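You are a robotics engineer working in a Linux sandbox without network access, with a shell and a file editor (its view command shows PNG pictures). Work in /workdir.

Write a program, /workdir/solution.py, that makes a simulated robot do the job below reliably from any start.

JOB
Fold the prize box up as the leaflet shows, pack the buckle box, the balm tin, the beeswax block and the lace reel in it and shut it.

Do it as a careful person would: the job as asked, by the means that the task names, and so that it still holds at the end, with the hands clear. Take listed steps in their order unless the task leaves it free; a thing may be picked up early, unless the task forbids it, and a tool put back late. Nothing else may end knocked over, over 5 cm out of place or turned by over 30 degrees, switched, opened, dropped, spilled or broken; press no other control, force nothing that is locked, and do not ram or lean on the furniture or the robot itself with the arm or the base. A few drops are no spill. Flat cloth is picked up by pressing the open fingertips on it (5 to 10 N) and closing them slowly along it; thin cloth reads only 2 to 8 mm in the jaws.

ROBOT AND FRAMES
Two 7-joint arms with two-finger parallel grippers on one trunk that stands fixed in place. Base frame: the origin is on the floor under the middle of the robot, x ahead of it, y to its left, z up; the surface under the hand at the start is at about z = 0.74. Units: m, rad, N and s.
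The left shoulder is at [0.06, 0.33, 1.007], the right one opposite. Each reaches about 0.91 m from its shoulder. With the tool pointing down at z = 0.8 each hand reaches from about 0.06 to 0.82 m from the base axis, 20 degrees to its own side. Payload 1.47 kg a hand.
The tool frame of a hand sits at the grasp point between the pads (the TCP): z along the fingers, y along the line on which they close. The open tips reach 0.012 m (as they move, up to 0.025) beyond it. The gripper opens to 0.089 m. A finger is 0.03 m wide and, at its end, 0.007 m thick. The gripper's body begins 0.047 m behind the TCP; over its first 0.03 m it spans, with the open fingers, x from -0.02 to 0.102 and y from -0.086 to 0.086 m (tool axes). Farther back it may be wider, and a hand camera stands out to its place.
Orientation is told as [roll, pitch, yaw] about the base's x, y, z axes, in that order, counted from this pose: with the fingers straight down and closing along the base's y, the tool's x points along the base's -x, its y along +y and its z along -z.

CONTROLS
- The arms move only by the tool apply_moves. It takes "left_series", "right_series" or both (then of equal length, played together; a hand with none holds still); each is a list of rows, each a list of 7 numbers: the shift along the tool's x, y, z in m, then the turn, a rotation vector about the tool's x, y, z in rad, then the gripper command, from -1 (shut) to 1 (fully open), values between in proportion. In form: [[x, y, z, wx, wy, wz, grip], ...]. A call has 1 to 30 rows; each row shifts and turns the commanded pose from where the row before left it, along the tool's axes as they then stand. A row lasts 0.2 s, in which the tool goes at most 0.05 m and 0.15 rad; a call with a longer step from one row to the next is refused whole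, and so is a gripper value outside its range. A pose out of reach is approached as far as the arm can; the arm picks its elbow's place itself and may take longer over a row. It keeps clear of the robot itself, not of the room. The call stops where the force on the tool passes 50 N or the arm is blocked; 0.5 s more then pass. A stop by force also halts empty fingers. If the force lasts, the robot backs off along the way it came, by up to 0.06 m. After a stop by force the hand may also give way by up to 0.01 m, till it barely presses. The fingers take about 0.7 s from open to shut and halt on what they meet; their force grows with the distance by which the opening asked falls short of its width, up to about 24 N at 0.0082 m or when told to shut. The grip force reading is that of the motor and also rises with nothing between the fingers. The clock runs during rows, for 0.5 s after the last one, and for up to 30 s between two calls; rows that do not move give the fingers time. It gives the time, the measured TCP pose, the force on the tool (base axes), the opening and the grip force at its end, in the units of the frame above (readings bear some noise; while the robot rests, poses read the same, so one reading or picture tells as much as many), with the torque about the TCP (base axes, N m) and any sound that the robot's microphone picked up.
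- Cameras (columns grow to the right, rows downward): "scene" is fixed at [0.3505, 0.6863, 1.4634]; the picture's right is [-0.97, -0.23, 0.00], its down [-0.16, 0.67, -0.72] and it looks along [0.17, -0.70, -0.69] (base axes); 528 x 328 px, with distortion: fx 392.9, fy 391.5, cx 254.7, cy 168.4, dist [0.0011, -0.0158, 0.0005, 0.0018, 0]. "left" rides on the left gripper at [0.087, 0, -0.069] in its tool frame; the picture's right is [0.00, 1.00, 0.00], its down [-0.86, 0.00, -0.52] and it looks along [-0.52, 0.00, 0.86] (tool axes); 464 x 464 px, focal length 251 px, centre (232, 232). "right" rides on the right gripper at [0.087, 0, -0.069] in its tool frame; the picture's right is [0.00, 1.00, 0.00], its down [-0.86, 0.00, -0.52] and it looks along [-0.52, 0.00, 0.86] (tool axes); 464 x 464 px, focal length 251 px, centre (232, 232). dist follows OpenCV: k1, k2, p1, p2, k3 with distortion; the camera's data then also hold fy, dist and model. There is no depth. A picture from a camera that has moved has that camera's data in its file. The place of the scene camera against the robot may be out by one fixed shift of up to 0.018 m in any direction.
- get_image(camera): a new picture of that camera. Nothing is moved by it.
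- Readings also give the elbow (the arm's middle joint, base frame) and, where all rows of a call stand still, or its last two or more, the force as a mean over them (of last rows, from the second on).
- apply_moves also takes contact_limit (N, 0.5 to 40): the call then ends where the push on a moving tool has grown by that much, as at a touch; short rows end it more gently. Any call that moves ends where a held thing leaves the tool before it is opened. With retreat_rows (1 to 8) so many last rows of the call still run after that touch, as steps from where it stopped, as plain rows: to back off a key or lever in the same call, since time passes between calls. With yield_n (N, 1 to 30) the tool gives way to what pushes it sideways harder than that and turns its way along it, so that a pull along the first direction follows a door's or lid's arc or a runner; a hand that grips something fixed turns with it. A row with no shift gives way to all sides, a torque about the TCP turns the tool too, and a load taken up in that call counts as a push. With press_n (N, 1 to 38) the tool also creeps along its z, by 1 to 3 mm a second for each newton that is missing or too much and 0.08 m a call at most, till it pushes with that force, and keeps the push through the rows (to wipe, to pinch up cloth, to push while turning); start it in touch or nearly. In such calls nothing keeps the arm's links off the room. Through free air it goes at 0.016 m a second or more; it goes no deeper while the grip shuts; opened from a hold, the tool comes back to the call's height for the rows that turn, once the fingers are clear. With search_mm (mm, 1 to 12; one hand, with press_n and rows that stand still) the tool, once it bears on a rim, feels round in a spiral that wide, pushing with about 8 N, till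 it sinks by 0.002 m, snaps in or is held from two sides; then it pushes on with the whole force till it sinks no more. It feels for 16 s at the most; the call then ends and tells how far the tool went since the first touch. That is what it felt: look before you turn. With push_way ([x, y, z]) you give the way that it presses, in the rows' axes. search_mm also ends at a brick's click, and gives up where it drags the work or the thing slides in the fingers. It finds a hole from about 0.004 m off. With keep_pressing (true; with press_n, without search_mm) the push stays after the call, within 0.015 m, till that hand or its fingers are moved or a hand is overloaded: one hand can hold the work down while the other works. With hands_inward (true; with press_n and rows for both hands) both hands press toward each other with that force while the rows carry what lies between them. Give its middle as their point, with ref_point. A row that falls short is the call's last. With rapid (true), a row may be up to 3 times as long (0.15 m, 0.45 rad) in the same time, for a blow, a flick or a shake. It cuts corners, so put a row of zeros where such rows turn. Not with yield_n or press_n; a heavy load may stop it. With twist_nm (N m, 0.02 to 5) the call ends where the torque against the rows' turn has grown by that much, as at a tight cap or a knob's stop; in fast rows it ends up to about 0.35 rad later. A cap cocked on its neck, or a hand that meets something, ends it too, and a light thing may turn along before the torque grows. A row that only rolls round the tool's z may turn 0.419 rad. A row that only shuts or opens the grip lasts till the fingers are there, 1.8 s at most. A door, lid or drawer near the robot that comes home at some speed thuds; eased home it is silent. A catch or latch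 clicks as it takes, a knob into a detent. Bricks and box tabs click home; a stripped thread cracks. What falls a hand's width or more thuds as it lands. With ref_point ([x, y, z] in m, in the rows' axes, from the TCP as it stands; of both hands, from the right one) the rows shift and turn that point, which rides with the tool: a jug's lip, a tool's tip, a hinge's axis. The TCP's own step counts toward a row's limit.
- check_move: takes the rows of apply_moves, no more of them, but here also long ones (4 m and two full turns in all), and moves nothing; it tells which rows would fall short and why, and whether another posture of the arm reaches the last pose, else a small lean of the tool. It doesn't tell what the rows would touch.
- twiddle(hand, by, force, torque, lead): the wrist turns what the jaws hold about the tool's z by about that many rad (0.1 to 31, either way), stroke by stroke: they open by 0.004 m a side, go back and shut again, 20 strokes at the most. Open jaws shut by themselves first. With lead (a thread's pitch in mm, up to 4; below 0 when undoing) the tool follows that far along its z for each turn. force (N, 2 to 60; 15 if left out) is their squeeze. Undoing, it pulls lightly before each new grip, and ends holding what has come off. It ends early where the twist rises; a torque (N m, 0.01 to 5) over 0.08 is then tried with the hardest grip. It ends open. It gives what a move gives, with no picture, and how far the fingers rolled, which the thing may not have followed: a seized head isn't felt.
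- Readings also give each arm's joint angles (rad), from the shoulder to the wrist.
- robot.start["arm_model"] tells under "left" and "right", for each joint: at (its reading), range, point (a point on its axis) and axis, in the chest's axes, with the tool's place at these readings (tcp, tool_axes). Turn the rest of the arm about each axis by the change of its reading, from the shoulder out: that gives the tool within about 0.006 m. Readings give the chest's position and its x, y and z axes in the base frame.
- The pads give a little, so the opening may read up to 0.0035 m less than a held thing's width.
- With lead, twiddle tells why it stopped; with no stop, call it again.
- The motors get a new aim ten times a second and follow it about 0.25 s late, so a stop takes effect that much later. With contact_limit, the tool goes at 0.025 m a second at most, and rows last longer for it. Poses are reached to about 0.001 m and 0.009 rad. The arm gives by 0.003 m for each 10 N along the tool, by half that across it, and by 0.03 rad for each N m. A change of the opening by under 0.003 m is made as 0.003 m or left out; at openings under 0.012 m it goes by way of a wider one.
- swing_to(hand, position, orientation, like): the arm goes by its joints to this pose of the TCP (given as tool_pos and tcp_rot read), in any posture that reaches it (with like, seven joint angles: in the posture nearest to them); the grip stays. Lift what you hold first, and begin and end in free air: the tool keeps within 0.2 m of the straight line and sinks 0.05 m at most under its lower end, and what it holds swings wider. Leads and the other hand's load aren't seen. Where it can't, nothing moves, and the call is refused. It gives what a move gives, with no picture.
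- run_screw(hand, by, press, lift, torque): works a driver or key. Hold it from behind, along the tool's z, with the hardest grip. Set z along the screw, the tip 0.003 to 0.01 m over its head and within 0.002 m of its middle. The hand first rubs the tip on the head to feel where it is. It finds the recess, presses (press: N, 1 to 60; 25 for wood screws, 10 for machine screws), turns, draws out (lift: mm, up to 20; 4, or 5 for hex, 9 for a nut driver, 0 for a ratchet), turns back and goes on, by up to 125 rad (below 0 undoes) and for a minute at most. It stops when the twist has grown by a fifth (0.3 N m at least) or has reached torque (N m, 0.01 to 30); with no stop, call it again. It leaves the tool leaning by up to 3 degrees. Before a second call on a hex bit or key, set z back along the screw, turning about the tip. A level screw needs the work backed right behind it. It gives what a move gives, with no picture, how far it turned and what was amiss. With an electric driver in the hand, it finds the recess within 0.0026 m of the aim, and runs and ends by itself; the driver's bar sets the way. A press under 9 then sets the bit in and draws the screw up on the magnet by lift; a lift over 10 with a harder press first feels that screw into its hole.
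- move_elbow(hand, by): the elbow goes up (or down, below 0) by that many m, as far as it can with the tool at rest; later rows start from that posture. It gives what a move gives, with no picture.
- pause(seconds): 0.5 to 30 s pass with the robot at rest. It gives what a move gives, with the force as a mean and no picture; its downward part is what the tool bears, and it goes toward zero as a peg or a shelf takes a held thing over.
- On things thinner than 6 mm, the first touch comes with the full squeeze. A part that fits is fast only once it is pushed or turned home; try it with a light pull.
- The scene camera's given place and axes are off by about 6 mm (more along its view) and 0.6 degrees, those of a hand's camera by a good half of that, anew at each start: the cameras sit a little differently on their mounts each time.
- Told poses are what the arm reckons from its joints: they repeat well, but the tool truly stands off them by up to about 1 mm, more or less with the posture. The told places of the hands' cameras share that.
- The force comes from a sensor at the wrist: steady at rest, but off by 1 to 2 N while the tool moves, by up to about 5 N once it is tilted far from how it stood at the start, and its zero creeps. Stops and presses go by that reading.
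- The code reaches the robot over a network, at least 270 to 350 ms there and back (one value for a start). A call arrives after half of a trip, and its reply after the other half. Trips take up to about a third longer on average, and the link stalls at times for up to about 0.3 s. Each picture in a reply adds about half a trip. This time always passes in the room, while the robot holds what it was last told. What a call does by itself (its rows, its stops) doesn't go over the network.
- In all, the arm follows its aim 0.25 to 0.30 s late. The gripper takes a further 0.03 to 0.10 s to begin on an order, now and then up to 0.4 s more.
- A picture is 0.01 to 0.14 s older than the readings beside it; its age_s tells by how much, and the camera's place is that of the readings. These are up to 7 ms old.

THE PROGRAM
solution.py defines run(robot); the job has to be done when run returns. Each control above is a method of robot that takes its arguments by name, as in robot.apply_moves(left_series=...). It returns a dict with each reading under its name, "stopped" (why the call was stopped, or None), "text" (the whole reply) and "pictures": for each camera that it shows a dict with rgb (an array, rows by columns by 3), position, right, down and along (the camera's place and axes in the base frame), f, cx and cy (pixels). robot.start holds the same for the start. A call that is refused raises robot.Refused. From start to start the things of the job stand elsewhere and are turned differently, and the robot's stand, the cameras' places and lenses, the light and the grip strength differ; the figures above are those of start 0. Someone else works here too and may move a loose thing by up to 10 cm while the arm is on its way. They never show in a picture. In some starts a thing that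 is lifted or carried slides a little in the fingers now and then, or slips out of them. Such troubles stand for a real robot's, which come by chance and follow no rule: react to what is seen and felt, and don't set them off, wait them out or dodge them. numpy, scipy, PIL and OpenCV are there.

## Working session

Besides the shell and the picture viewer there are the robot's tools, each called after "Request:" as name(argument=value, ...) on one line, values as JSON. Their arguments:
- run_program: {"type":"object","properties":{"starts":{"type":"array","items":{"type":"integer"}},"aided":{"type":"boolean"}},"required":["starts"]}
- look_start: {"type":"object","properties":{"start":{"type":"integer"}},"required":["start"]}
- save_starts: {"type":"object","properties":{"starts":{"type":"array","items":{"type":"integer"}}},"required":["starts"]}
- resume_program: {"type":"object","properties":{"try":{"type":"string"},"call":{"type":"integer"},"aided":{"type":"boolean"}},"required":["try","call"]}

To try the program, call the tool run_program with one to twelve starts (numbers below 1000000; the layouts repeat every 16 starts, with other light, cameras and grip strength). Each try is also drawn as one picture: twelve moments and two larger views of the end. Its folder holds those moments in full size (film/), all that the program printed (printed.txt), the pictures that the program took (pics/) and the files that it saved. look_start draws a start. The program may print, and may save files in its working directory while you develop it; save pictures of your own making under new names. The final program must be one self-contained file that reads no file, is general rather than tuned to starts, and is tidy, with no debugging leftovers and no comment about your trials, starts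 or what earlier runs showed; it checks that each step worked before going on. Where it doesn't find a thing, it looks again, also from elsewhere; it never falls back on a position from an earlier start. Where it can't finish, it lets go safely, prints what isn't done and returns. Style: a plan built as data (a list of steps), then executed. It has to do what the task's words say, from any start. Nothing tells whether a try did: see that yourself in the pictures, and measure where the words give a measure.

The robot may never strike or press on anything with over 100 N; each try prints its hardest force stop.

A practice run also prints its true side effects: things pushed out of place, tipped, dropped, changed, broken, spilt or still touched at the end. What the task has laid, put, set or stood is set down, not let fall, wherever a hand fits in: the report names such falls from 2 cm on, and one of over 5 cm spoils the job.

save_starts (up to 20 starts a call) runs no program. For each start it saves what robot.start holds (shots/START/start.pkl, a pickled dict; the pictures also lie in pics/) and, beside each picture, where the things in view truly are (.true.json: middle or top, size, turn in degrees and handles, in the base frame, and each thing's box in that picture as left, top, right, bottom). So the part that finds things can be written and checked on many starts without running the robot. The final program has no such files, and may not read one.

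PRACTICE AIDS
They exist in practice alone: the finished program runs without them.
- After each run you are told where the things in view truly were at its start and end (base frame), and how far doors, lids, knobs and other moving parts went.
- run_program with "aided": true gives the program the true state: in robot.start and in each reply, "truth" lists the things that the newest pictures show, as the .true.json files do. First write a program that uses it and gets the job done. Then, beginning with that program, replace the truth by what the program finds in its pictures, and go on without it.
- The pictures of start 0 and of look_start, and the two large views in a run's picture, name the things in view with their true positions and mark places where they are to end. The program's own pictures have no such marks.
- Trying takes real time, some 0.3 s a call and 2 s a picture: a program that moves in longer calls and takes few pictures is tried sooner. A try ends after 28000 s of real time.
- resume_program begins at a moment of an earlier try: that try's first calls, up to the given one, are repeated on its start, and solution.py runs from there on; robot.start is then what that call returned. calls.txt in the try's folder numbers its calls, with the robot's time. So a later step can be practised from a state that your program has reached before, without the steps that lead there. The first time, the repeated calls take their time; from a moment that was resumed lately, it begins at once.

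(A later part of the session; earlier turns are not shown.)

Request:
run_program(starts=[115,123,124,125,126,127,128,129,130,132,133,134], aided=true)

```text
start 115: the program ran to its end; ended at 1168 s after 452 calls; force stops 0; side effects: none; picture: runs/073_start115/film.png
truly, at the start (base frame, m): prize box middle [0.57, -0.238, 0.741], turned -166.0 degrees; buckle box middle [0.661, 0.116, 0.762], turned -180.0 degrees; prize box inside top [0.571, -0.24, 0.743], turned -166.0 degrees; balm tin middle [0.661, 0.226, 0.762], turned -180.0 degrees; beeswax block middle [0.561, 0.226, 0.761], turned -180.0 degrees; lace reel middle [0.561, 0.116, 0.762], turned -180.0 degrees; prize box right front ear middle [0.433, -0.167, 0.741], turned to -0.0 degrees (shut 90.0, open 0.0); small prize board middle [0.611, 0.166, 0.746], turned -180.0 degrees; prize box inner wall middle [0.532, -0.086, 0.741], turned to -0.0 degrees (shut 90.0, open 0.0); prize box right side middle [0.458, -0.267, 0.741], turned to 0.0 degrees (shut 90.0, open 0.0); prize box wall top middle [0.538, -0.113, 0.741], turned to -0.0 degrees (shut 90.0, open 0.0); prize box front wall middle [0.545, -0.14, 0.741], turned to -0.0 degrees (shut 90.0, open 0.0); prize box right back ear middle [0.482, -0.364, 0.741], turned to 0.0 degrees (shut 90.0, open 0.0); prize box left front ear middle [0.658, -0.11, 0.741], turned to -0.0 degrees (shut 90.0, open 0.0)
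truly, at the end (base frame, m): prize box middle [0.446, -0.15, 0.741], turned 180.0 degrees; lace reel middle [0.404, -0.124, 0.753], turned -67.0 degrees; prize box back wall middle [0.446, -0.227, 0.766], turned to 87.4 degrees (shut 90.0, open 0.0); prize box lid middle [0.446, -0.157, 0.79], turned to 92.6 degrees (shut 90.0, open 0.0); prize box left side middle [0.538, -0.15, 0.766], turned to 89.4 degrees (shut 90.0, open 0.0); small prize board middle [0.612, 0.166, 0.746], turned -180.0 degrees; prize box right lid wing middle [0.361, -0.153, 0.772], turned to 93.5 degrees (shut 90.0, open 0.0); prize box right side middle [0.355, -0.149, 0.766], turned to 89.2 degrees (shut 90.0, open 0.0); prize box wall top middle [0.447, -0.076, 0.791], turned to 88.4 degrees (shut 90.0, open 0.0); prize box inner wall middle [0.447, -0.08, 0.767], turned to 90.7 degrees (shut 90.0, open 0.0); prize box front wall middle [0.447, -0.073, 0.766], turned to 89.4 degrees (shut 90.0, open 0.0)
truly, parts that move: prize box right front ear turns from 90 (shut) to 0 (open) degrees: -0 at the start, -59.3 to 142.9 on the way, 89.6 at the end; prize box inner wall turns from 90 (shut) to 0 (open) degrees: -0 at the start, -0.9 to 108.6 on the way, 90.7 at the end; prize box right side turns from 90 (shut) to 0 (open) degrees: 0 at the start, 0 to 154.8 on the way, 89.2 at the end; prize box wall top turns from 90 (shut) to 0 (open) degrees: -0 at the start, -0.5 to 97.9 on the way, 88.4 at the end; prize box front wall turns from 90 (shut) to 0 (open) degrees: -0 at the start, -0 to 90.6 on the way, 89.4 at the end; prize box right back ear turns from 90 (shut) to 0 (open) degrees: 0 at the start, -59.3 to 142.2 on the way, 89.4 at the end; prize box left front ear turns from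 90 (shut) to 0 (open) degrees: -0 at the start, -58.4 to 147.2 on the way, 89.6 at the end; prize box right lid wing turns from 90 (shut) to 0 (open) degrees: 0 at the start, 0 to 156.4 on the way, 93.5 at the end
   ! fold 628.5 stopped in row 2 (left hand): the held thing left the tool; the commanded pose is now the measured one
pack the buckle box: test drop
pack the balm tin: test drop
   ! pack 965.5 heard: thud
pack the beeswax block: test drop
   ! pack 1043.5 heard: thud
pack the lace reel: test drop
  look 449 t=1153 [ 448. -157. -181.] s=0.89/2651 err(-1.7,7.3,-0.5) RBE=79/89 BW=99/87 LID=79/93 FL=66/87

start 123: the program ran to its end; ended at 1163 s after 452 calls; force stops 0; side effects: pz wax was dropped, not set down; beeswax block was let fall 7 cm into its place; picture: runs/073_start123/film.png
truly, at the start (base frame, m): prize box middle [0.411, -0.125, 0.741], turned -90.0 degrees; buckle box middle [0.55, 0.165, 0.762], turned -147.0 degrees; prize box inside top [0.412, -0.125, 0.743], turned -90.0 degrees; balm tin middle [0.491, 0.258, 0.762], turned -147.0 degrees; beeswax block middle [0.407, 0.203, 0.761], turned -147.0 degrees; lace reel middle [0.466, 0.111, 0.762], turned -147.0 degrees; prize box back wall middle [0.512, -0.125, 0.741], turned to -0.0 degrees (shut 90.0, open 0.0); prize box right side middle [0.411, -0.241, 0.741], turned to 0.0 degrees (shut 90.0, open 0.0); prize box left side middle [0.41, -0.009, 0.741], turned to 0.0 degrees (shut 90.0, open 0.0); prize box right back ear middle [0.512, -0.241, 0.741], turned to 0.0 degrees (shut 90.0, open 0.0); prize box left back ear middle [0.511, -0.009, 0.741], turned to 0.0 degrees (shut 90.0, open 0.0); prize box front wall middle [0.309, -0.125, 0.741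], turned to -0.0 degrees (shut 90.0, open 0.0); prize box lid middle [0.608, -0.124, 0.741], turned to 0.0 degrees (shut 90.0, open 0.0); prize box wall top middle [0.282, -0.125, 0.741], turned to -0.0 degrees (shut 90.0, open 0.0); prize box right front ear middle [0.309, -0.241, 0.741], turned to -0.0 degrees (shut 90.0, open 0.0); prize box left front ear middle [0.308, -0.009, 0.741], turned to -0.0 degrees (shut 90.0, open 0.0)
truly, at the end (base frame, m): prize box middle [0.384, -0.146, 0.741], turned 178.0 degrees; lace reel middle [0.343, -0.12, 0.753], turned -68.0 degrees; prize box back wall middle [0.381, -0.223, 0.766], turned to 87.4 degrees (shut 90.0, open 0.0); prize box lid middle [0.384, -0.153, 0.79], turned to 92.5 degrees (shut 90.0, open 0.0); prize box left side middle [0.476, -0.15, 0.766], turned to 89.2 degrees (shut 90.0, open 0.0); small prize board middle [0.482, 0.185, 0.746], turned -147.0 degrees; prize box right lid wing middle [0.298, -0.146, 0.772], turned to 93.8 degrees (shut 90.0, open 0.0); prize box right side middle [0.292, -0.142, 0.766], turned to 89.2 degrees (shut 90.0, open 0.0); prize box wall top middle [0.387, -0.072, 0.791], turned to 86.7 degrees (shut 90.0, open 0.0); prize box inner wall middle [0.387, -0.076, 0.767], turned to 92.5 degrees (shut 90.0, open 0.0); prize box front wall middle [0.387, -0.069, 0.766], turned to 89.4 degrees (shut 90.0, open 0.0); box leaflet middle [0.834, -0.266, 0.873], turned -99.0 degrees
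truly, parts that move: prize box back wall turns from 90 (shut) to 0 (open) degrees: -0 at the start, -0.4 to 90.5 on the way, 87.4 at the end; prize box right side turns from 90 (shut) to 0 (open) degrees: 0 at the start, 0 to 153.7 on the way, 89.2 at the end; prize box left side turns from 90 (shut) to 0 (open) degrees: 0 at the start, 0 to 153.7 on the way, 89.2 at the end; prize box right back ear turns from 90 (shut) to 0 (open) degrees: 0 at the start, -55.5 to 139.2 on the way, 89.4 at the end; prize box left back ear turns from 90 (shut) to 0 (open) degrees: 0 at the start, -55.5 to 145.7 on the way, 89.4 at the end; prize box front wall turns from 90 (shut) to 0 (open) degrees: -0 at the start, -0 to 90.6 on the way, 89.4 at the end; prize box lid turns from 90 (shut) to 0 (open) degrees: 0 at the start, 0 to 92.6 on the way, 92.5 at the end; prize box wall top turns from 90 (shut) to 0 (open) degrees: -0 at the start, -0.8 to 97.9 on the way, 86.7 at the end
pack the buckle box: test drop
pack the buckle box: the buckle box could not be taken as it lay
pack the buckle box: the buckle box could not be taken as it lay
pack the balm tin: test drop
pack the beeswax block: test drop
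pack the lace reel: test drop
  look 449 t=1152 [ 385. -154. -183.] s=0.87/2772 err(-1.5,7.5,-0.6) RBE=78/89 BW=96/87 LID=81/92 FL=68/87 RW=93/94

start 124: the program ran to its end; ended at 1330 s after 474 calls; force stops 0; side effects: none; picture: runs/073_start124/film.png
truly, at the start (base frame, m): prize box middle [0.41, -0.2, 0.741], turned -68.0 degrees; buckle box middle [0.571, 0.085, 0.762], turned 95.0 degrees; prize box inside top [0.412, -0.2, 0.743], turned -68.0 degrees; balm tin middle [0.681, 0.094, 0.762], turned 95.0 degrees; beeswax block middle [0.673, 0.194, 0.761], turned 95.0 degrees; lace reel middle [0.563, 0.185, 0.762], turned 95.0 degrees; prize box back wall middle [0.504, -0.163, 0.741], turned to -0.0 degrees (shut 90.0, open 0.0); prize box front wall middle [0.316, -0.238, 0.741], turned to -0.0 degrees (shut 90.0, open 0.0); prize box left side middle [0.368, -0.092, 0.741], turned to 0.0 degrees (shut 90.0, open 0.0); prize box right side middle [0.453, -0.309, 0.741], turned to 0.0 degrees (shut 90.0, open 0.0); prize box wall top middle [0.29, -0.248, 0.741], turned to -0.0 degrees (shut 90.0, open 0.0); prize box left back ear middle [0.461, -0.056, 0.741], turned to 0.0 degrees (shut 90.0, open 0.0); prize box right back ear middle [0.547, -0.271, 0.741], turned to 0.0 degrees (shut 90.0, open 0.0); prize box left front ear middle [0.272, -0.13, 0.741], turned to -0.0 degrees (shut 90.0, open 0.0); prize box right front ear middle [0.358, -0.346, 0.741], turned to -0.0 degrees (shut 90.0, open 0.0); prize box inner wall middle [0.265, -0.258, 0.741], turned to -0.0 degrees (shut 90.0, open 0.0)
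truly, at the end (base frame, m): prize box middle [0.397, -0.174, 0.741], turned 179.0 degrees; buckle box middle [0.435, -0.148, 0.753], turned 178.0 degrees; prize box inside top [0.397, -0.176, 0.743], turned 179.0 degrees; balm tin middle [0.436, -0.209, 0.753], turned 167.0 degrees; beeswax block middle [0.36, -0.205, 0.752], turned 178.0 degrees; lace reel middle [0.563, 0.185, 0.762], turned 95.0 degrees; prize box lid flap middle [0.394, -0.402, 0.871], turned to 73.5 degrees (shut 90.0, open 0.0); prize box lid middle [0.394, -0.35, 0.811], turned to -0.5 degrees (shut 90.0, open 0.0); prize box left lid wing middle [0.48, -0.343, 0.828], turned to 93.3 degrees (shut 90.0, open 0.0); prize box right lid wing middle [0.309, -0.34, 0.828], turned to 93.6 degrees (shut 90.0, open 0.0); prize box wall top middle [0.398, -0.101, 0.791], turned to 87.7 degrees (shut 90.0, open 0.0); prize box back wall middle [0.396, -0.271, 0.756], turned to 35.3 degrees (shut 90.0, open 0.0); prize box front wall middle [0.398, -0.097, 0.766], turned to 89.4 degrees (shut 90.0, open 0.0); small prize board middle [0.617, 0.139, 0.746], turned 95.0 degrees; prize box inner wall middle [0.398, -0.104, 0.767], turned to 91.5 degrees (shut 90.0, open 0.0); prize box left back ear middle [0.46, -0.251, 0.766], turned to 84.2 degrees (shut 90.0, open 0.0)
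truly, parts that move: prize box back wall turns from 90 (shut) to 0 (open) degrees: -0 at the start, -0.2 to 89.3 on the way, 35.3 at the end; prize box front wall turns from 90 (shut) to 0 (open) degrees: -0 at the start, -0 to 90.6 on the way, 89.4 at the end; prize box left side turns from 90 (shut) to 0 (open) degrees: 0 at the start, 0 to 154.5 on the way, 89 at the end; prize box right side turns from 90 (shut) to 0 (open) degrees: 0 at the start, 0 to 154.6 on the way, 89.1 at the end; prize box wall top turns from 90 (shut) to 0 (open) degrees: -0 at the start, -0.4 to 98 on the way, 87.7 at the end; prize box left back ear turns from 90 (shut) to 0 (open) degrees: 0 at the start, -58.1 to 145.4 on the way, 84.2 at the end; prize box right back ear turns from 90 (shut) to 0 (open) degrees: 0 at the start, -58.5 to 143.8 on the way, 84.4 at the end; prize box left front ear turns from 90 (shut) to 0 (open) degrees: -0 at the start, -58.2 to 148 on the way, 89.6 at the end
   ! fold 586.5 stopped in row 4 (left hand): the held thing left the tool; the commanded pose is now the measured one
pack the buckle box: test drop
pack the buckle box: the buckle box could not be taken as it lay
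pack the balm tin: test drop
pack the balm tin: the balm tin has been moved
pack the beeswax block: test drop
pack the beeswax block: the beeswax block could not be taken as it lay
pack the beeswax block: the beeswax block could not be taken as it lay
pack the beeswax block: the beeswax block could not be taken as it lay
pack the beeswax block: not done yet
pack the beeswax block: the fingers met something on their way down
pack the beeswax block: the fingers met something on their way down
pack the beeswax block: the balm tin could not be taken as it lay
Not done: pack the beeswax block; pack the lace reel; shut the lid

start 125: the program ran to its end; ended at 1265 s after 397 calls; force stops 1, the hardest at 50 N; side effects: none; picture: runs/073_start125/film.png
truly, at the start (base frame, m): prize box middle [0.493, -0.141, 0.741], turned -109.0 degrees; buckle box middle [0.765, 0.209, 0.762], turned -105.0 degrees; prize box inside top [0.495, -0.142, 0.743], turned -109.0 degrees; balm tin middle [0.659, 0.237, 0.762], turned -105.0 degrees; beeswax block middle [0.633, 0.141, 0.761], turned -105.0 degrees; lace reel middle [0.739, 0.112, 0.762], turned -105.0 degrees; prize box front wall middle [0.397, -0.108, 0.741], turned to -0.0 degrees (shut 90.0, open 0.0); prize box wall top middle [0.371, -0.099, 0.741], turned to -0.0 degrees (shut 90.0, open 0.0); prize box right side middle [0.455, -0.251, 0.741], turned to 0.0 degrees (shut 90.0, open 0.0); prize box right front ear middle [0.359, -0.218, 0.741], turned to -0.0 degrees (shut 90.0, open 0.0); prize box inner wall middle [0.345, -0.09, 0.741], turned to -0.0 degrees (shut 90.0, open 0.0); prize box back wall middle [0.589, -0.174, 0.741], turned to -0.0 degrees (shut 90.0, open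 0.0); prize box left side middle [0.531, -0.031, 0.741], turned to 0.0 degrees (shut 90.0, open 0.0); prize box left front ear middle [0.434, 0.002, 0.741], turned to -0.0 degrees (shut 90.0, open 0.0); prize box right back ear middle [0.551, -0.284, 0.741], turned to 0.0 degrees (shut 90.0, open 0.0); prize box left back ear middle [0.626, -0.064, 0.741], turned to 0.0 degrees (shut 90.0, open 0.0)
truly, at the end (base frame, m): prize box middle [0.439, -0.128, 0.741], turned -90.0 degrees; buckle box middle [0.765, 0.209, 0.762], turned -105.0 degrees; prize box inside top [0.44, -0.128, 0.743], turned -90.0 degrees; balm tin middle [0.659, 0.237, 0.762], turned -105.0 degrees; beeswax block middle [0.633, 0.141, 0.761], turned -105.0 degrees; lace reel middle [0.739, 0.112, 0.762], turned -105.0 degrees; prize box left side middle [0.438, -0.036, 0.766], turned to 89.5 degrees (shut 90.0, open 0.0); prize box right side middle [0.439, -0.22, 0.766], turned to 89.6 degrees (shut 90.0, open 0.0); prize box left back ear middle [0.515, -0.064, 0.766], turned to 83.3 degrees (shut 90.0, open 0.0); prize box left front ear middle [0.365, -0.066, 0.766], turned to 89.6 degrees (shut 90.0, open 0.0); prize box right front ear middle [0.365, -0.191, 0.766], turned to 89.6 degrees (shut 90.0, open 0.0); prize box right back ear middle [0.515, -0.192, 0.766], turned to 83.7 degrees (shut 90.0, open 0.0); small prize board middle [0.703, 0.173, 0.746], turned -105.0 degrees; prize box left lid wing middle [0.638, -0.022, 0.757], turned to 0.2 degrees (shut 90.0, open 0.0); prize box right lid wing middle [0.638, -0.233, 0.758], turned to 1.0 degrees (shut 90.0, open 0.0); prize box wall top middle [0.365, -0.128, 0.791], turned to 89.2 degrees (shut 90.0, open 0.0)
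truly, parts that move: prize box front wall turns from 90 (shut) to 0 (open) degrees: -0 at the start, -0 to 91 on the way, 89.4 at the end; prize box wall top turns from 90 (shut) to 0 (open) degrees: -0 at the start, -1.1 to 97.4 on the way, 89.2 at the end; prize box right side turns from 90 (shut) to 0 (open) degrees: 0 at the start, 0 to 152.8 on the way, 89.6 at the end; prize box right front ear turns from 90 (shut) to 0 (open) degrees: -0 at the start, -52.3 to 142.6 on the way, 89.6 at the end; prize box inner wall turns from 90 (shut) to 0 (open) degrees: -0 at the start, -1.6 to 104.8 on the way, 90 at the end; prize box back wall turns from 90 (shut) to 0 (open) degrees: -0 at the start, -0 to 88.6 on the way, 7.7 at the end; prize box left side turns from 90 (shut) to 0 (open) degrees: 0 at the start, 0 to 155.2 on the way, 89.5 at the end; prize box left front ear turns from 90 (shut) to 0 (open) degrees: -0 at the start, -60.6 to 140.6 on the way, 89.6 at the end
   ! fold 72.9 stopped in row 9 (right hand): the force on the tool passed its limit at 50 N (the readings are from after the stop); the commanded pose is now the measured one
fold up the left side: stopped in row 9 (right hand): the force on the tool passed its limit at 50 N (the readings are from after the stop); the commanded pose is now the measured one
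fold up the right wing: no edge was felt
fold up the right wing: the right wing slips off the finger
fold up the right wing: the right wing slips off the finger
fold up the right wing: the right wing slips off the finger
fold up the right wing: the right wing slips off the finger
fold up the right wing: the right wing slips off the finger
fold up the right wing: the right wing slips off the finger
fold up the right wing: the right wing slips off the finger
Not done: fold up the right wing; fold up the left wing; fold up the flap; raise the lid; pack the buckle box; pack the balm tin; pack the beeswax block; pack the lace reel; shut the lid

start 126: the program ran to its end; ended at 1162 s after 465 calls; force stops 0; side effects: pz buckle was dropped, not set down; buckle box was let fall 7 cm into its place; picture: runs/073_start126/film.png
truly, at the start (base frame, m): prize box middle [0.599, -0.127, 0.741], turned 136.0 degrees; buckle box middle [0.624, 0.175, 0.762], turned 47.0 degrees; prize box inside top [0.598, -0.129, 0.743], turned 136.0 degrees; balm tin middle [0.705, 0.1, 0.762], turned 47.0 degrees; beeswax block middle [0.773, 0.174, 0.761], turned 47.0 degrees; lace reel middle [0.692, 0.248, 0.762], turned 47.0 degrees; prize box right back ear middle [0.446, -0.118, 0.741], turned to 0.0 degrees (shut 90.0, open 0.0); prize box right lid wing middle [0.383, -0.197, 0.741], turned to 0.0 degrees (shut 90.0, open 0.0); small prize board middle [0.695, 0.177, 0.746], turned 47.0 degrees; prize box back wall middle [0.528, -0.2, 0.741], turned to -0.0 degrees (shut 90.0, open 0.0); prize box lid middle [0.461, -0.269, 0.741], turned to -0.0 degrees (shut 90.0, open 0.0); prize box right side middle [0.516, -0.046, 0.741], turned to 0.0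 degrees (shut 90.0, open 0.0); prize box right front ear middle [0.587, 0.027, 0.741], turned to -0.0 degrees (shut 90.0, open 0.0); prize box lid flap middle [0.397, -0.334, 0.741], turned to 0.0 degrees (shut 90.0, open 0.0); prize box left lid wing middle [0.535, -0.345, 0.741], turned to 0.0 degrees (shut 90.0, open 0.0); prize box left back ear middle [0.612, -0.28, 0.741], turned to 0.0 degrees (shut 90.0, open 0.0)
truly, at the end (base frame, m): prize box middle [0.491, -0.111, 0.741], turned 180.0 degrees; lace reel middle [0.447, -0.085, 0.753], turned 135.0 degrees; prize box back wall middle [0.491, -0.189, 0.766], turned to 87.5 degrees (shut 90.0, open 0.0); prize box lid middle [0.491, -0.119, 0.79], turned to 93.3 degrees (shut 90.0, open 0.0); prize box left side middle [0.583, -0.112, 0.766], turned to 89.7 degrees (shut 90.0, open 0.0); prize box right lid wing middle [0.405, -0.116, 0.771], turned to 93.8 degrees (shut 90.0, open 0.0); prize box right side middle [0.399, -0.111, 0.766], turned to 89.4 degrees (shut 90.0, open 0.0); prize box wall top middle [0.491, -0.038, 0.791], turned to 89.4 degrees (shut 90.0, open 0.0); prize box inner wall middle [0.491, -0.042, 0.766], turned to 89.8 degrees (shut 90.0, open 0.0); prize box front wall middle [0.491, -0.035, 0.766], turned to 89.4 degrees (shut 90.0, open 0.0); small prize board middle [0.695, 0.177, 0.746], turned 47.0 degrees
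truly, parts that move: prize box right back ear turns from 90 (shut) to 0 (open) degrees: 0 at the start, -58.6 to 145.5 on the way, 89.4 at the end; prize box right lid wing turns from 90 (shut) to 0 (open) degrees: 0 at the start, 0 to 156.9 on the way, 93.8 at the end; prize box back wall turns from 90 (shut) to 0 (open) degrees: -0 at the start, -0.2 to 90.5 on the way, 87.5 at the end; prize box lid turns from 90 (shut) to 0 (open) degrees: -0 at the start, -2.7 to 93.3 on the way, 93.3 at the end; prize box right side turns from 90 (shut) to 0 (open) degrees: 0 at the start, 0 to 154.6 on the way, 89.4 at the end; prize box right front ear turns from 90 (shut) to 0 (open) degrees: -0 at the start, -58.6 to 143.5 on the way, 89.6 at the end; prize box lid flap turns from 90 (shut) to 0 (open) degrees: 0 at the start, 0 to 125.8 on the way, 86.4 at the end; prize box left lid wing turns from 90 (shut) to 0 (open) degrees: 0 at the start, 0 to 156.1 on the way, 93.1 at the end
pack the buckle box: test drop
pack the balm tin: test drop
pack the beeswax block: test drop
pack the lace reel: test drop
  look 462 t=1152 [ 490. -120. -180.] s=0.90/2613 err(1.1,8.7,-0.2) BW=100/88 LID=79/93 FL=65/86

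start 127: the program ran to its end; ended at 1630 s after 646 calls; force stops 1, the hardest at 50 N; side effects: pz wax was dropped, not set down; beeswax block was let fall 6 cm into its place; picture: runs/073_start127/film.png
truly, at the start (base frame, m): prize box middle [0.459, -0.035, 0.741], turned -147.0 degrees; buckle box middle [0.631, 0.281, 0.762], turned -144.0 degrees; prize box inside top [0.46, -0.036, 0.743], turned -147.0 degrees; balm tin middle [0.566, 0.37, 0.762], turned -144.0 degrees; beeswax block middle [0.485, 0.311, 0.761], turned -144.0 degrees; lace reel middle [0.55, 0.222, 0.762], turned -144.0 degrees; prize box back wall middle [0.515, -0.119, 0.741], turned to -0.0 degrees (shut 90.0, open 0.0); prize box right side middle [0.362, -0.098, 0.741], turned to 0.0 degrees (shut 90.0, open 0.0); prize box front wall middle [0.404, 0.05, 0.741], turned to -0.0 degrees (shut 90.0, open 0.0); prize box left side middle [0.557, 0.029, 0.741], turned to 0.0 degrees (shut 90.0, open 0.0); prize box wall top middle [0.389, 0.074, 0.741], turned to -0.0 degrees (shut 90.0, open 0.0); prize box right back ear middle [0.417, -0.182, 0.741], turned to 0.0 degrees (shut 90.0, open 0.0); prize box left back ear middle [0.611, -0.056, 0.741], turned to 0.0 degrees (shut 90.0, open 0.0); prize box right front ear middle [0.306, -0.012, 0.741], turned to -0.0 degrees (shut 90.0, open 0.0); prize box left front ear middle [0.501, 0.115, 0.741], turned to -0.0 degrees (shut 90.0, open 0.0); prize box inner wall middle [0.374, 0.097, 0.741], turned to -0.0 degrees (shut 90.0, open 0.0)
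truly, at the end (base frame, m): lace reel middle [0.548, 0.239, 0.776], turned 178.0 degrees; prize box lid flap middle [0.349, -0.29, 0.872], turned to 75.4 degrees (shut 90.0, open 0.0); prize box lid middle [0.349, -0.239, 0.812], turned to -0.4 degrees (shut 90.0, open 0.0); prize box left lid wing middle [0.435, -0.231, 0.829], turned to 94.1 degrees (shut 90.0, open 0.0); prize box right lid wing middle [0.264, -0.23, 0.829], turned to 94.2 degrees (shut 90.0, open 0.0); prize box back wall middle [0.35, -0.161, 0.756], turned to 36.0 degrees (shut 90.0, open 0.0); small prize board middle [0.561, 0.292, 0.746], turned -144.0 degrees; prize box left side middle [0.442, -0.065, 0.766], turned to 90.0 degrees (shut 90.0, open 0.0)
truly, parts that move: prize box back wall turns from 90 (shut) to 0 (open) degrees: -0 at the start, -0.2 to 89.3 on the way, 36 at the end; prize box right side turns from 90 (shut) to 0 (open) degrees: 0 at the start, 0 to 153.8 on the way, 89.3 at the end; prize box front wall turns from 90 (shut) to 0 (open) degrees: -0 at the start, -0 to 90.7 on the way, 89.4 at the end; prize box left side turns from 90 (shut) to 0 (open) degrees: 0 at the start, 0 to 155.1 on the way, 90 at the end; prize box wall top turns from 90 (shut) to 0 (open) degrees: -0 at the start, -0.3 to 98 on the way, 89.7 at the end; prize box right back ear turns from 90 (shut) to 0 (open) degrees: 0 at the start, -55.9 to 143.5 on the way, 84.7 at the end; prize box left back ear turns from 90 (shut) to 0 (open) degrees: 0 at the start, -60.2 to 148.7 on the way, 85.7 at the end; prize box right front ear turns from 90 (shut) to 0 (open) degrees: -0 at the start, -56 to 137.2 on the way, 89.6 at the end
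   ! lock_front 388.3 stopped in row 2 (left hand): the force on the tool passed its limit at 50 N (the readings are from after the stop); the commanded pose is now the measured one
pack the buckle box: test drop
pack the balm tin: test drop
pack the beeswax block: test drop
pack the lace reel: the lace reel is not to be seen
pack the lace reel: the lace reel is not to be seen
pack the lace reel: the lace reel is not to be seen
pack the lace reel: the lace reel is not to be seen
pack the lace reel: the lace reel is not to be seen
pack the lace reel: the lace reel is not to be seen
pack the lace reel: the lace reel is not to be seen
pack the lace reel: the lace reel is not to be seen
Not done: pack the lace reel; shut the lid

start 128: the program ran to its end; ended at 1055 s after 381 calls; force stops 1, the hardest at 50 N; side effects: pz buckle was dropped, not set down; buckle box was let fall 7 cm into its place; picture: runs/073_start128/film.png
truly, at the start (base frame, m): prize box middle [0.533, -0.099, 0.741], turned -129.0 degrees; buckle box middle [0.447, 0.22, 0.762], turned 69.0 degrees; prize box inside top [0.534, -0.1, 0.743], turned -129.0 degrees; balm tin middle [0.55, 0.18, 0.762], turned 69.0 degrees; beeswax block middle [0.586, 0.273, 0.761], turned 69.0 degrees; lace reel middle [0.483, 0.313, 0.762], turned 69.0 degrees; prize box front wall middle [0.454, -0.035, 0.741], turned to -0.0 degrees (shut 90.0, open 0.0); prize box wall top middle [0.433, -0.018, 0.741], turned to -0.0 degrees (shut 90.0, open 0.0); prize box right front ear middle [0.38, -0.124, 0.741], turned to -0.0 degrees (shut 90.0, open 0.0); prize box right side middle [0.459, -0.189, 0.741], turned to 0.0 degrees (shut 90.0, open 0.0); prize box inner wall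 middle [0.411, 0.0, 0.741], turned to -0.0 degrees (shut 90.0, open 0.0); prize box left front ear middle [0.527, 0.055, 0.741], turned to -0.0 degrees (shut 90.0, open 0.0); prize box left side middle [0.606, -0.009, 0.741], turned to 0.0 degrees (shut 90.0, open 0.0); prize box back wall middle [0.611, -0.163, 0.741], turned to -0.0 degrees (shut 90.0, open 0.0); prize box right back ear middle [0.537, -0.253, 0.741], turned to 0.0 degrees (shut 90.0, open 0.0); prize box left back ear middle [0.684, -0.073, 0.741], turned to 0.0 degrees (shut 90.0, open 0.0)
truly, at the end (base frame, m): prize box middle [0.413, -0.083, 0.741], turned 178.0 degrees; buckle box middle [0.497, 0.061, 0.763], turned 160.0 degrees; prize box inside top [0.413, -0.085, 0.743], turned 178.0 degrees; balm tin middle [0.55, 0.18, 0.762], turned 69.0 degrees; beeswax block middle [0.586, 0.273, 0.761], turned 69.0 degrees; lace reel middle [0.483, 0.313, 0.762], turned 69.0 degrees; prize box lid flap middle [0.406, -0.309, 0.872], turned to 73.9 degrees (shut 90.0, open 0.0); prize box lid middle [0.408, -0.258, 0.812], turned to -0.4 degrees (shut 90.0, open 0.0); prize box left lid wing middle [0.494, -0.252, 0.829], turned to 92.6 degrees (shut 90.0, open 0.0); prize box right lid wing middle [0.322, -0.247, 0.829], turned to 93.5 degrees (shut 90.0, open 0.0); small prize board middle [0.512, 0.248, 0.746], turned 69.0 degrees; prize box wall top middle [0.415, -0.01, 0.791], turned to 88.5 degrees (shut 90.0, open 0.0); prize box back wall middle [0.41, -0.18, 0.756], turned to 35.9 degrees (shut 90.0, open 0.0); prize box front wall middle [0.415, -0.006, 0.766], turned to 89.4 degrees (shut 90.0, open 0.0); prize box left back ear middle [0.475, -0.161, 0.766], turned to 85.2 degrees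 (shut 90.0, open 0.0); prize box inner wall middle [0.415, -0.013, 0.767], turned to 90.6 degrees (shut 90.0, open 0.0)
truly, parts that move: prize box front wall turns from 90 (shut) to 0 (open) degrees: -0 at the start, -0 to 90.6 on the way, 89.4 at the end; prize box wall top turns from 90 (shut) to 0 (open) degrees: -0 at the start, -0.9 to 97.9 on the way, 88.5 at the end; prize box right front ear turns from 90 (shut) to 0 (open) degrees: -0 at the start, -53.9 to 141.8 on the way, 89.6 at the end; prize box right side turns from 90 (shut) to 0 (open) degrees: 0 at the start, 0 to 153.2 on the way, 89.2 at the end; prize box inner wall turns from 90 (shut) to 0 (open) degrees: -0 at the start, -1.4 to 102.7 on the way, 90.6 at the end; prize box left front ear turns from 90 (shut) to 0 (open) degrees: -0 at the start, -59.5 to 147.2 on the way, 89.6 at the end; prize box left side turns from 90 (shut) to 0 (open) degrees: 0 at the start, 0 to 154.9 on the way, 89.6 at the end; prize box back wall turns from 90 (shut) to 0 (open) degrees: -0 at the start, -0.1 to 89.4 on the way, 35.9 at the end
  look 18 t=46 [447. -73. -98.] s=0.88/918 err(-6.4,2.6,-0.2)
  look 20 t=50 [448. -74. -98.] s=0.92/1158 err(-5.8,3.5,-0.2)
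   ! lock_front 398.2 stopped in row 2 (left hand): the force on the tool passed its limit at 50 N (the readings are from after the stop); the commanded pose is now the measured one
pack the buckle box: test drop
pack the buckle box: the buckle box could not be taken as it lay
pack the buckle box: the buckle box could not be taken as it lay
pack the buckle box: the buckle box could not be taken as it lay
pack the buckle box: the buckle box could not be taken as it lay
pack the buckle box: the buckle box could not be taken as it lay
pack the buckle box: the buckle box could not be taken as it lay
pack the buckle box: the buckle box could not be taken as it lay
Not done: pack the buckle box; pack the balm tin; pack the beeswax block; pack the lace reel; shut the lid

start 129: the program ran to its end; ended at 1162 s after 448 calls; force stops 1, the hardest at 50 N; side effects: none; picture: runs/073_start129/film.png
truly, at the start (base frame, m): prize box middle [0.475, -0.101, 0.741], turned -73.0 degrees; buckle box middle [0.593, 0.257, 0.762], turned -73.0 degrees; prize box inside top [0.477, -0.101, 0.743], turned -73.0 degrees; balm tin middle [0.488, 0.224, 0.762], turned -73.0 degrees; beeswax block middle [0.518, 0.128, 0.761], turned -73.0 degrees; lace reel middle [0.623, 0.162, 0.762], turned -73.0 degrees; prize box front wall middle [0.378, -0.131, 0.741], turned to -0.0 degrees (shut 90.0, open 0.0); prize box wall top middle [0.352, -0.139, 0.741], turned to -0.0 degrees (shut 90.0, open 0.0); prize box right side middle [0.51, -0.212, 0.741], turned to 0.0 degrees (shut 90.0, open 0.0); prize box right front ear middle [0.412, -0.242, 0.741], turned to -0.0 degrees (shut 90.0, open 0.0); prize box inner wall middle [0.326, -0.148, 0.741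], turned to -0.0 degrees (shut 90.0, open 0.0); prize box left side middle [0.441, 0.01, 0.741], turned to 0.0 degrees (shut 90.0, open 0.0); prize box back wall middle [0.572, -0.071, 0.741], turned to -0.0 degrees (shut 90.0, open 0.0); prize box left front ear middle [0.343, -0.021, 0.741], turned to -0.0 degrees (shut 90.0, open 0.0); prize box right back ear middle [0.606, -0.182, 0.741], turned to 0.0 degrees (shut 90.0, open 0.0); small prize board middle [0.561, 0.194, 0.746], turned -73.0 degrees
truly, at the end (base frame, m): prize box middle [0.451, -0.12, 0.741], turned 180.0 degrees; lace reel middle [0.407, -0.094, 0.753], turned -41.0 degrees; prize box back wall middle [0.451, -0.197, 0.766], turned to 87.4 degrees (shut 90.0, open 0.0); prize box lid middle [0.451, -0.127, 0.79], turned to 92.5 degrees (shut 90.0, open 0.0); prize box left side middle [0.543, -0.12, 0.766], turned to 89.8 degrees (shut 90.0, open 0.0); small prize board middle [0.561, 0.194, 0.746], turned -73.0 degrees; prize box right lid wing middle [0.365, -0.123, 0.772], turned to 92.2 degrees (shut 90.0, open 0.0); prize box right side middle [0.359, -0.119, 0.766], turned to 89.2 degrees (shut 90.0, open 0.0); prize box wall top middle [0.452, -0.046, 0.791], turned to 88.7 degrees (shut 90.0, open 0.0); prize box inner wall middle [0.452, -0.05, 0.767], turned to 90.5 degrees (shut 90.0, open 0.0); prize box front wall middle [0.452, -0.043, 0.766], turned to 89.4 degrees (shut 90.0, open 0.0)
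truly, parts that move: prize box front wall turns from 90 (shut) to 0 (open) degrees: -0 at the start, -0 to 90.8 on the way, 89.4 at the end; prize box wall top turns from 90 (shut) to 0 (open) degrees: -0 at the start, -0.2 to 98 on the way, 88.7 at the end; prize box right side turns from 90 (shut) to 0 (open) degrees: 0 at the start, 0 to 154 on the way, 89.2 at the end; prize box right front ear turns from 90 (shut) to 0 (open) degrees: -0 at the start, -56.8 to 140.2 on the way, 89.6 at the end; prize box inner wall turns from 90 (shut) to 0 (open) degrees: -0 at the start, -0.6 to 108.5 on the way, 90.5 at the end; prize box left side turns from 90 (shut) to 0 (open) degrees: 0 at the start, 0 to 155.1 on the way, 89.8 at the end; prize box back wall turns from 90 (shut) to 0 (open) degrees: -0 at the start, -0.1 to 90.5 on the way, 87.4 at the end; prize box left front ear turns from 90 (shut) to 0 (open) degrees: -0 at the start, -60.3 to 143.1 on the way, 89.6 at the end
   ! fold 73.2 stopped in row 8 (right hand): the force on the tool passed its limit at 50 N (the readings are from after the stop); the commanded pose is now the measured one
fold up the left side: stopped in row 8 (right hand): the force on the tool passed its limit at 50 N (the readings are from after the stop); the commanded pose is now the measured one
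pack the buckle box: test drop
pack the balm tin: test drop
pack the beeswax block: test drop
pack the lace reel: test drop
  look 445 t=1148 [ 450. -129. -181.] s=0.85/2773 err(1.0,8.7,-0.6) BW=98/87 LID=80/92 FL=66/87

start 130: the program ran to its end; ended at 1097 s after 444 calls; force stops 0; side effects: none; picture: runs/073_start130/film.png
truly, at the start (base frame, m): prize box middle [0.481, -0.193, 0.741], turned -109.0 degrees; buckle box middle [0.438, 0.113, 0.762], turned 73.0 degrees; prize box inside top [0.483, -0.194, 0.743], turned -109.0 degrees; balm tin middle [0.543, 0.082, 0.762], turned 73.0 degrees; beeswax block middle [0.572, 0.177, 0.761], turned 73.0 degrees; lace reel middle [0.467, 0.209, 0.762], turned 73.0 degrees; prize box front wall middle [0.386, -0.16, 0.741], turned to -0.0 degrees (shut 90.0, open 0.0); prize box right side middle [0.443, -0.303, 0.741], turned to 0.0 degrees (shut 90.0, open 0.0); prize box back wall middle [0.577, -0.226, 0.741], turned to -0.0 degrees (shut 90.0, open 0.0); prize box wall top middle [0.359, -0.151, 0.741], turned to -0.0 degrees (shut 90.0, open 0.0); prize box left side middle [0.519, -0.084, 0.741], turned to 0.0 degrees (shut 90.0, open 0.0); prize box right front ear middle [0.347, -0.27, 0.741], turned to -0.0 degrees (shut 90.0, open 0.0); prize box inner wall middle [0.333, -0.142, 0.741], turned to 0.0 degrees (shut 90.0, open 0.0); prize box right back ear middle [0.539, -0.336, 0.741], turned to 0.0 degrees (shut 90.0, open 0.0); prize box left front ear middle [0.422, -0.05, 0.741], turned to -0.0 degrees (shut 90.0, open 0.0); small prize board middle [0.5, 0.147, 0.746], turned 73.0 degrees
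truly, at the end (base frame, m): prize box middle [0.404, -0.178, 0.741], turned 179.0 degrees; lace reel middle [0.36, -0.15, 0.753], turned -151.0 degrees; prize box back wall middle [0.403, -0.256, 0.766], turned to 87.5 degrees (shut 90.0, open 0.0); prize box lid middle [0.404, -0.185, 0.79], turned to 93.0 degrees (shut 90.0, open 0.0); prize box left side middle [0.496, -0.179, 0.766], turned to 89.9 degrees (shut 90.0, open 0.0); small prize board middle [0.5, 0.147, 0.746], turned 73.0 degrees; prize box right lid wing middle [0.318, -0.181, 0.771], turned to 93.8 degrees (shut 90.0, open 0.0); prize box right side middle [0.312, -0.177, 0.766], turned to 89.3 degrees (shut 90.0, open 0.0); prize box wall top middle [0.405, -0.104, 0.791], turned to 89.3 degrees (shut 90.0, open 0.0); prize box inner wall middle [0.405, -0.108, 0.766], turned to 89.9 degrees (shut 90.0, open 0.0); prize box front wall middle [0.405, -0.101, 0.766], turned to 89.4 degrees (shut 90.0, open 0.0)
truly, parts that move: prize box front wall turns from 90 (shut) to 0 (open) degrees: -0 at the start, -0 to 90.8 on the way, 89.4 at the end; prize box right side turns from 90 (shut) to 0 (open) degrees: 0 at the start, 0 to 152.7 on the way, 89.3 at the end; prize box back wall turns from 90 (shut) to 0 (open) degrees: -0 at the start, -0.2 to 90.5 on the way, 87.5 at the end; prize box wall top turns from 90 (shut) to 0 (open) degrees: -0 at the start, -1.2 to 98 on the way, 89.3 at the end; prize box left side turns from 90 (shut) to 0 (open) degrees: 0 at the start, 0 to 153.5 on the way, 89.9 at the end; prize box right front ear turns from 90 (shut) to 0 (open) degrees: -0 at the start, -51.9 to 137 on the way, 89.6 at the end; prize box inner wall turns from 90 (shut) to 0 (open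) degrees: 0 at the start, -1.8 to 102.2 on the way, 89.9 at the end; prize box right back ear turns from 90 (shut) to 0 (open) degrees: 0 at the start, -51.9 to 145.4 on the way, 89.4 at the end
pack the buckle box: test drop
pack the balm tin: test drop
pack the balm tin: the balm tin could not be taken as it lay
   ! pack 911.1 stopped in row 8 (left hand): the held thing left the tool; the commanded pose is now the measured one
pack the beeswax block: stopped in row 8 (left hand): the held thing left the tool; the commanded pose is now the measured one
pack the lace reel: test drop
  look 441 t=1086 [ 404. -185. -181.] s=0.87/2704 err(0.3,7.3,-0.4) BW=98/88 LID=80/93 FL=67/87

start 132: the program ran to its end; ended at 1133 s after 443 calls; force stops 1, the hardest at 50 N; side effects: none; picture: runs/073_start132/film.png
truly, at the start (base frame, m): prize box middle [0.524, -0.051, 0.741], turned -161.0 degrees; buckle box middle [0.614, 0.404, 0.762], turned -39.0 degrees; prize box inside top [0.524, -0.052, 0.743], turned -161.0 degrees; balm tin middle [0.546, 0.318, 0.762], turned -39.0 degrees; beeswax block middle [0.624, 0.255, 0.761], turned -39.0 degrees; lace reel middle [0.693, 0.341, 0.762], turned -39.0 degrees; prize box right side middle [0.414, -0.088, 0.741], turned to 0.0 degrees (shut 90.0, open 0.0); prize box right front ear middle [0.381, 0.009, 0.741], turned to -0.0 degrees (shut 90.0, open 0.0); prize box right back ear middle [0.447, -0.184, 0.741], turned to 0.0 degrees (shut 90.0, open 0.0); prize box front wall middle [0.491, 0.045, 0.741], turned to -0.0 degrees (shut 90.0, open 0.0); prize box back wall middle [0.556, -0.146, 0.741], turned to -0.0 degrees (shut 90.0, open 0.0); prize box wall top middle [0.482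, 0.072, 0.741], turned to -0.0 degrees (shut 90.0, open 0.0); prize box inner wall middle [0.473, 0.097, 0.741], turned to -0.0 degrees (shut 90.0, open 0.0); prize box left side middle [0.634, -0.013, 0.741], turned to 0.0 degrees (shut 90.0, open 0.0); prize box left front ear middle [0.6, 0.084, 0.741], turned to -0.0 degrees (shut 90.0, open 0.0); prize box right lid wing middle [0.489, -0.274, 0.741], turned to 0.0 degrees (shut 90.0, open 0.0)
truly, at the end (base frame, m): prize box middle [0.494, -0.015, 0.741], turned 180.0 degrees; lace reel middle [0.451, 0.013, 0.753], turned 24.0 degrees; prize box back wall middle [0.494, -0.093, 0.766], turned to 87.5 degrees (shut 90.0, open 0.0); prize box lid middle [0.494, -0.022, 0.79], turned to 93.1 degrees (shut 90.0, open 0.0); prize box left side middle [0.586, -0.015, 0.766], turned to 89.5 degrees (shut 90.0, open 0.0); small prize board middle [0.622, 0.333, 0.746], turned -39.0 degrees; prize box right lid wing middle [0.409, -0.019, 0.771], turned to 93.9 degrees (shut 90.0, open 0.0); prize box right side middle [0.403, -0.015, 0.766], turned to 89.3 degrees (shut 90.0, open 0.0); prize box wall top middle [0.495, 0.058, 0.791], turned to 89.6 degrees (shut 90.0, open 0.0); prize box inner wall middle [0.494, 0.054, 0.766], turned to 89.6 degrees (shut 90.0, open 0.0); prize box front wall middle [0.495, 0.062, 0.766], turned to 89.4 degrees (shut 90.0, open 0.0)
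truly, parts that move: prize box right side turns from 90 (shut) to 0 (open) degrees: 0 at the start, 0 to 152.7 on the way, 89.3 at the end; prize box right front ear turns from 90 (shut) to 0 (open) degrees: -0 at the start, -52.1 to 139.1 on the way, 89.6 at the end; prize box right back ear turns from 90 (shut) to 0 (open) degrees: 0 at the start, -52 to 143 on the way, 89.4 at the end; prize box front wall turns from 90 (shut) to 0 (open) degrees: -0 at the start, -0 to 90.8 on the way, 89.4 at the end; prize box back wall turns from 90 (shut) to 0 (open) degrees: -0 at the start, -0.3 to 90.5 on the way, 87.5 at the end; prize box wall top turns from 90 (shut) to 0 (open) degrees: -0 at the start, -0.1 to 97.8 on the way, 89.6 at the end; prize box inner wall turns from 90 (shut) to 0 (open) degrees: -0 at the start, -0.2 to 103.3 on the way, 89.6 at the end; prize box left side turns from 90 (shut) to 0 (open) degrees: 0 at the start, 0 to 155.9 on the way, 89.5 at the end
   ! lock_front 408.6 stopped in row 2 (left hand): the force on the tool passed its limit at 50 N (the readings are from after the stop); the commanded pose is now the measured one
pack the buckle box: test drop
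pack the balm tin: test drop
pack the beeswax block: test drop
pack the lace reel: test drop
  look 440 t=1123 [ 495.  -23. -180.] s=0.89/2680 err(-1.4,7.6,-0.4) RBE=82/89 BW=100/88 LID=79/93 FL=67/86

start 133: the program ran to its end; ended at 1130 s after 445 calls; force stops 0; side effects: none; picture: runs/073_start133/film.png
truly, at the start (base frame, m): prize box middle [0.469, -0.156, 0.741], turned -111.0 degrees; buckle box middle [0.633, 0.221, 0.762], turned -136.0 degrees; prize box inside top [0.47, -0.157, 0.743], turned -111.0 degrees; balm tin middle [0.556, 0.3, 0.762], turned -136.0 degrees; beeswax block middle [0.484, 0.23, 0.761], turned -136.0 degrees; lace reel middle [0.561, 0.152, 0.762], turned -136.0 degrees; prize box left side middle [0.509, -0.048, 0.741], turned to 0.0 degrees (shut 90.0, open 0.0); prize box front wall middle [0.374, -0.121, 0.741], turned to -0.0 degrees (shut 90.0, open 0.0); prize box left front ear middle [0.414, -0.012, 0.741], turned to -0.0 degrees (shut 90.0, open 0.0); prize box wall top middle [0.348, -0.111, 0.741], turned to -0.0 degrees (shut 90.0, open 0.0); prize box inner wall middle [0.322, -0.101, 0.741], turned to -0.0 degrees (shut 90.0, open 0.0); prize box back wall middle [0.563, -0.192, 0.741], turned to -0.0 degrees (shut 90.0, open 0.0); prize box left back ear middle [0.604, -0.083, 0.741], turned to 0.0 degrees (shut 90.0, open 0.0); prize box right side middle [0.428, -0.265, 0.741], turned to 0.0 degrees (shut 90.0, open 0.0); prize box right front ear middle [0.332, -0.229, 0.741], turned to -0.0 degrees (shut 90.0, open 0.0); prize box right back ear middle [0.522, -0.3, 0.741], turned to 0.0 degrees (shut 90.0, open 0.0)
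truly, at the end (base frame, m): prize box middle [0.352, -0.105, 0.741], turned 180.0 degrees; lace reel middle [0.308, -0.078, 0.753], turned -73.0 degrees; prize box back wall middle [0.352, -0.183, 0.766], turned to 87.4 degrees (shut 90.0, open 0.0); prize box lid middle [0.352, -0.112, 0.79], turned to 92.7 degrees (shut 90.0, open 0.0); prize box left side middle [0.444, -0.105, 0.766], turned to 90.1 degrees (shut 90.0, open 0.0); prize box right lid wing middle [0.266, -0.109, 0.772], turned to 92.9 degrees (shut 90.0, open 0.0); prize box right side middle [0.261, -0.105, 0.766], turned to 89.5 degrees (shut 90.0, open 0.0); prize box wall top middle [0.353, -0.032, 0.791], turned to 89.0 degrees (shut 90.0, open 0.0); prize box inner wall middle [0.353, -0.035, 0.767], turned to 90.2 degrees (shut 90.0, open 0.0); small prize board middle [0.558, 0.223, 0.746], turned -137.0 degrees; prize box front wall middle [0.353, -0.028, 0.766], turned to 89.4 degrees (shut 90.0, open 0.0)
truly, parts that move: prize box left side turns from 90 (shut) to 0 (open) degrees: 0 at the start, 0 to 154.6 on the way, 90.1 at the end; prize box front wall turns from 90 (shut) to 0 (open) degrees: -0 at the start, -0 to 90.7 on the way, 89.4 at the end; prize box left front ear turns from 90 (shut) to 0 (open) degrees: -0 at the start, -58.5 to 145 on the way, 89.6 at the end; prize box wall top turns from 90 (shut) to 0 (open) degrees: -0 at the start, -1.1 to 98.2 on the way, 89 at the end; prize box inner wall turns from 90 (shut) to 0 (open) degrees: -0 at the start, -1.7 to 99.6 on the way, 90.2 at the end; prize box back wall turns from 90 (shut) to 0 (open) degrees: -0 at the start, -0.3 to 90.5 on the way, 87.4 at the end; prize box left back ear turns from 90 (shut)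 to 0 (open) degrees: 0 at the start, -58.5 to 148.8 on the way, 89.4 at the end; prize box right side turns from 90 (shut) to 0 (open) degrees: 0 at the start, 0 to 154.3 on the way, 89.5 at the end
pack the buckle box: test drop
pack the balm tin: test drop
pack the beeswax block: test drop
pack the beeswax block: the beeswax block could not be taken as it lay
pack the lace reel: test drop
  look 442 t=1120 [ 352. -113. -180.] s=0.88/2724 err(0.3,8.0,-0.4) BW=100/87 LID=79/93 FL=66/87

start 134: the program ran to its end; ended at 979 s after 331 calls; force stops 0; side effects: none; picture: runs/073_start134/film.png
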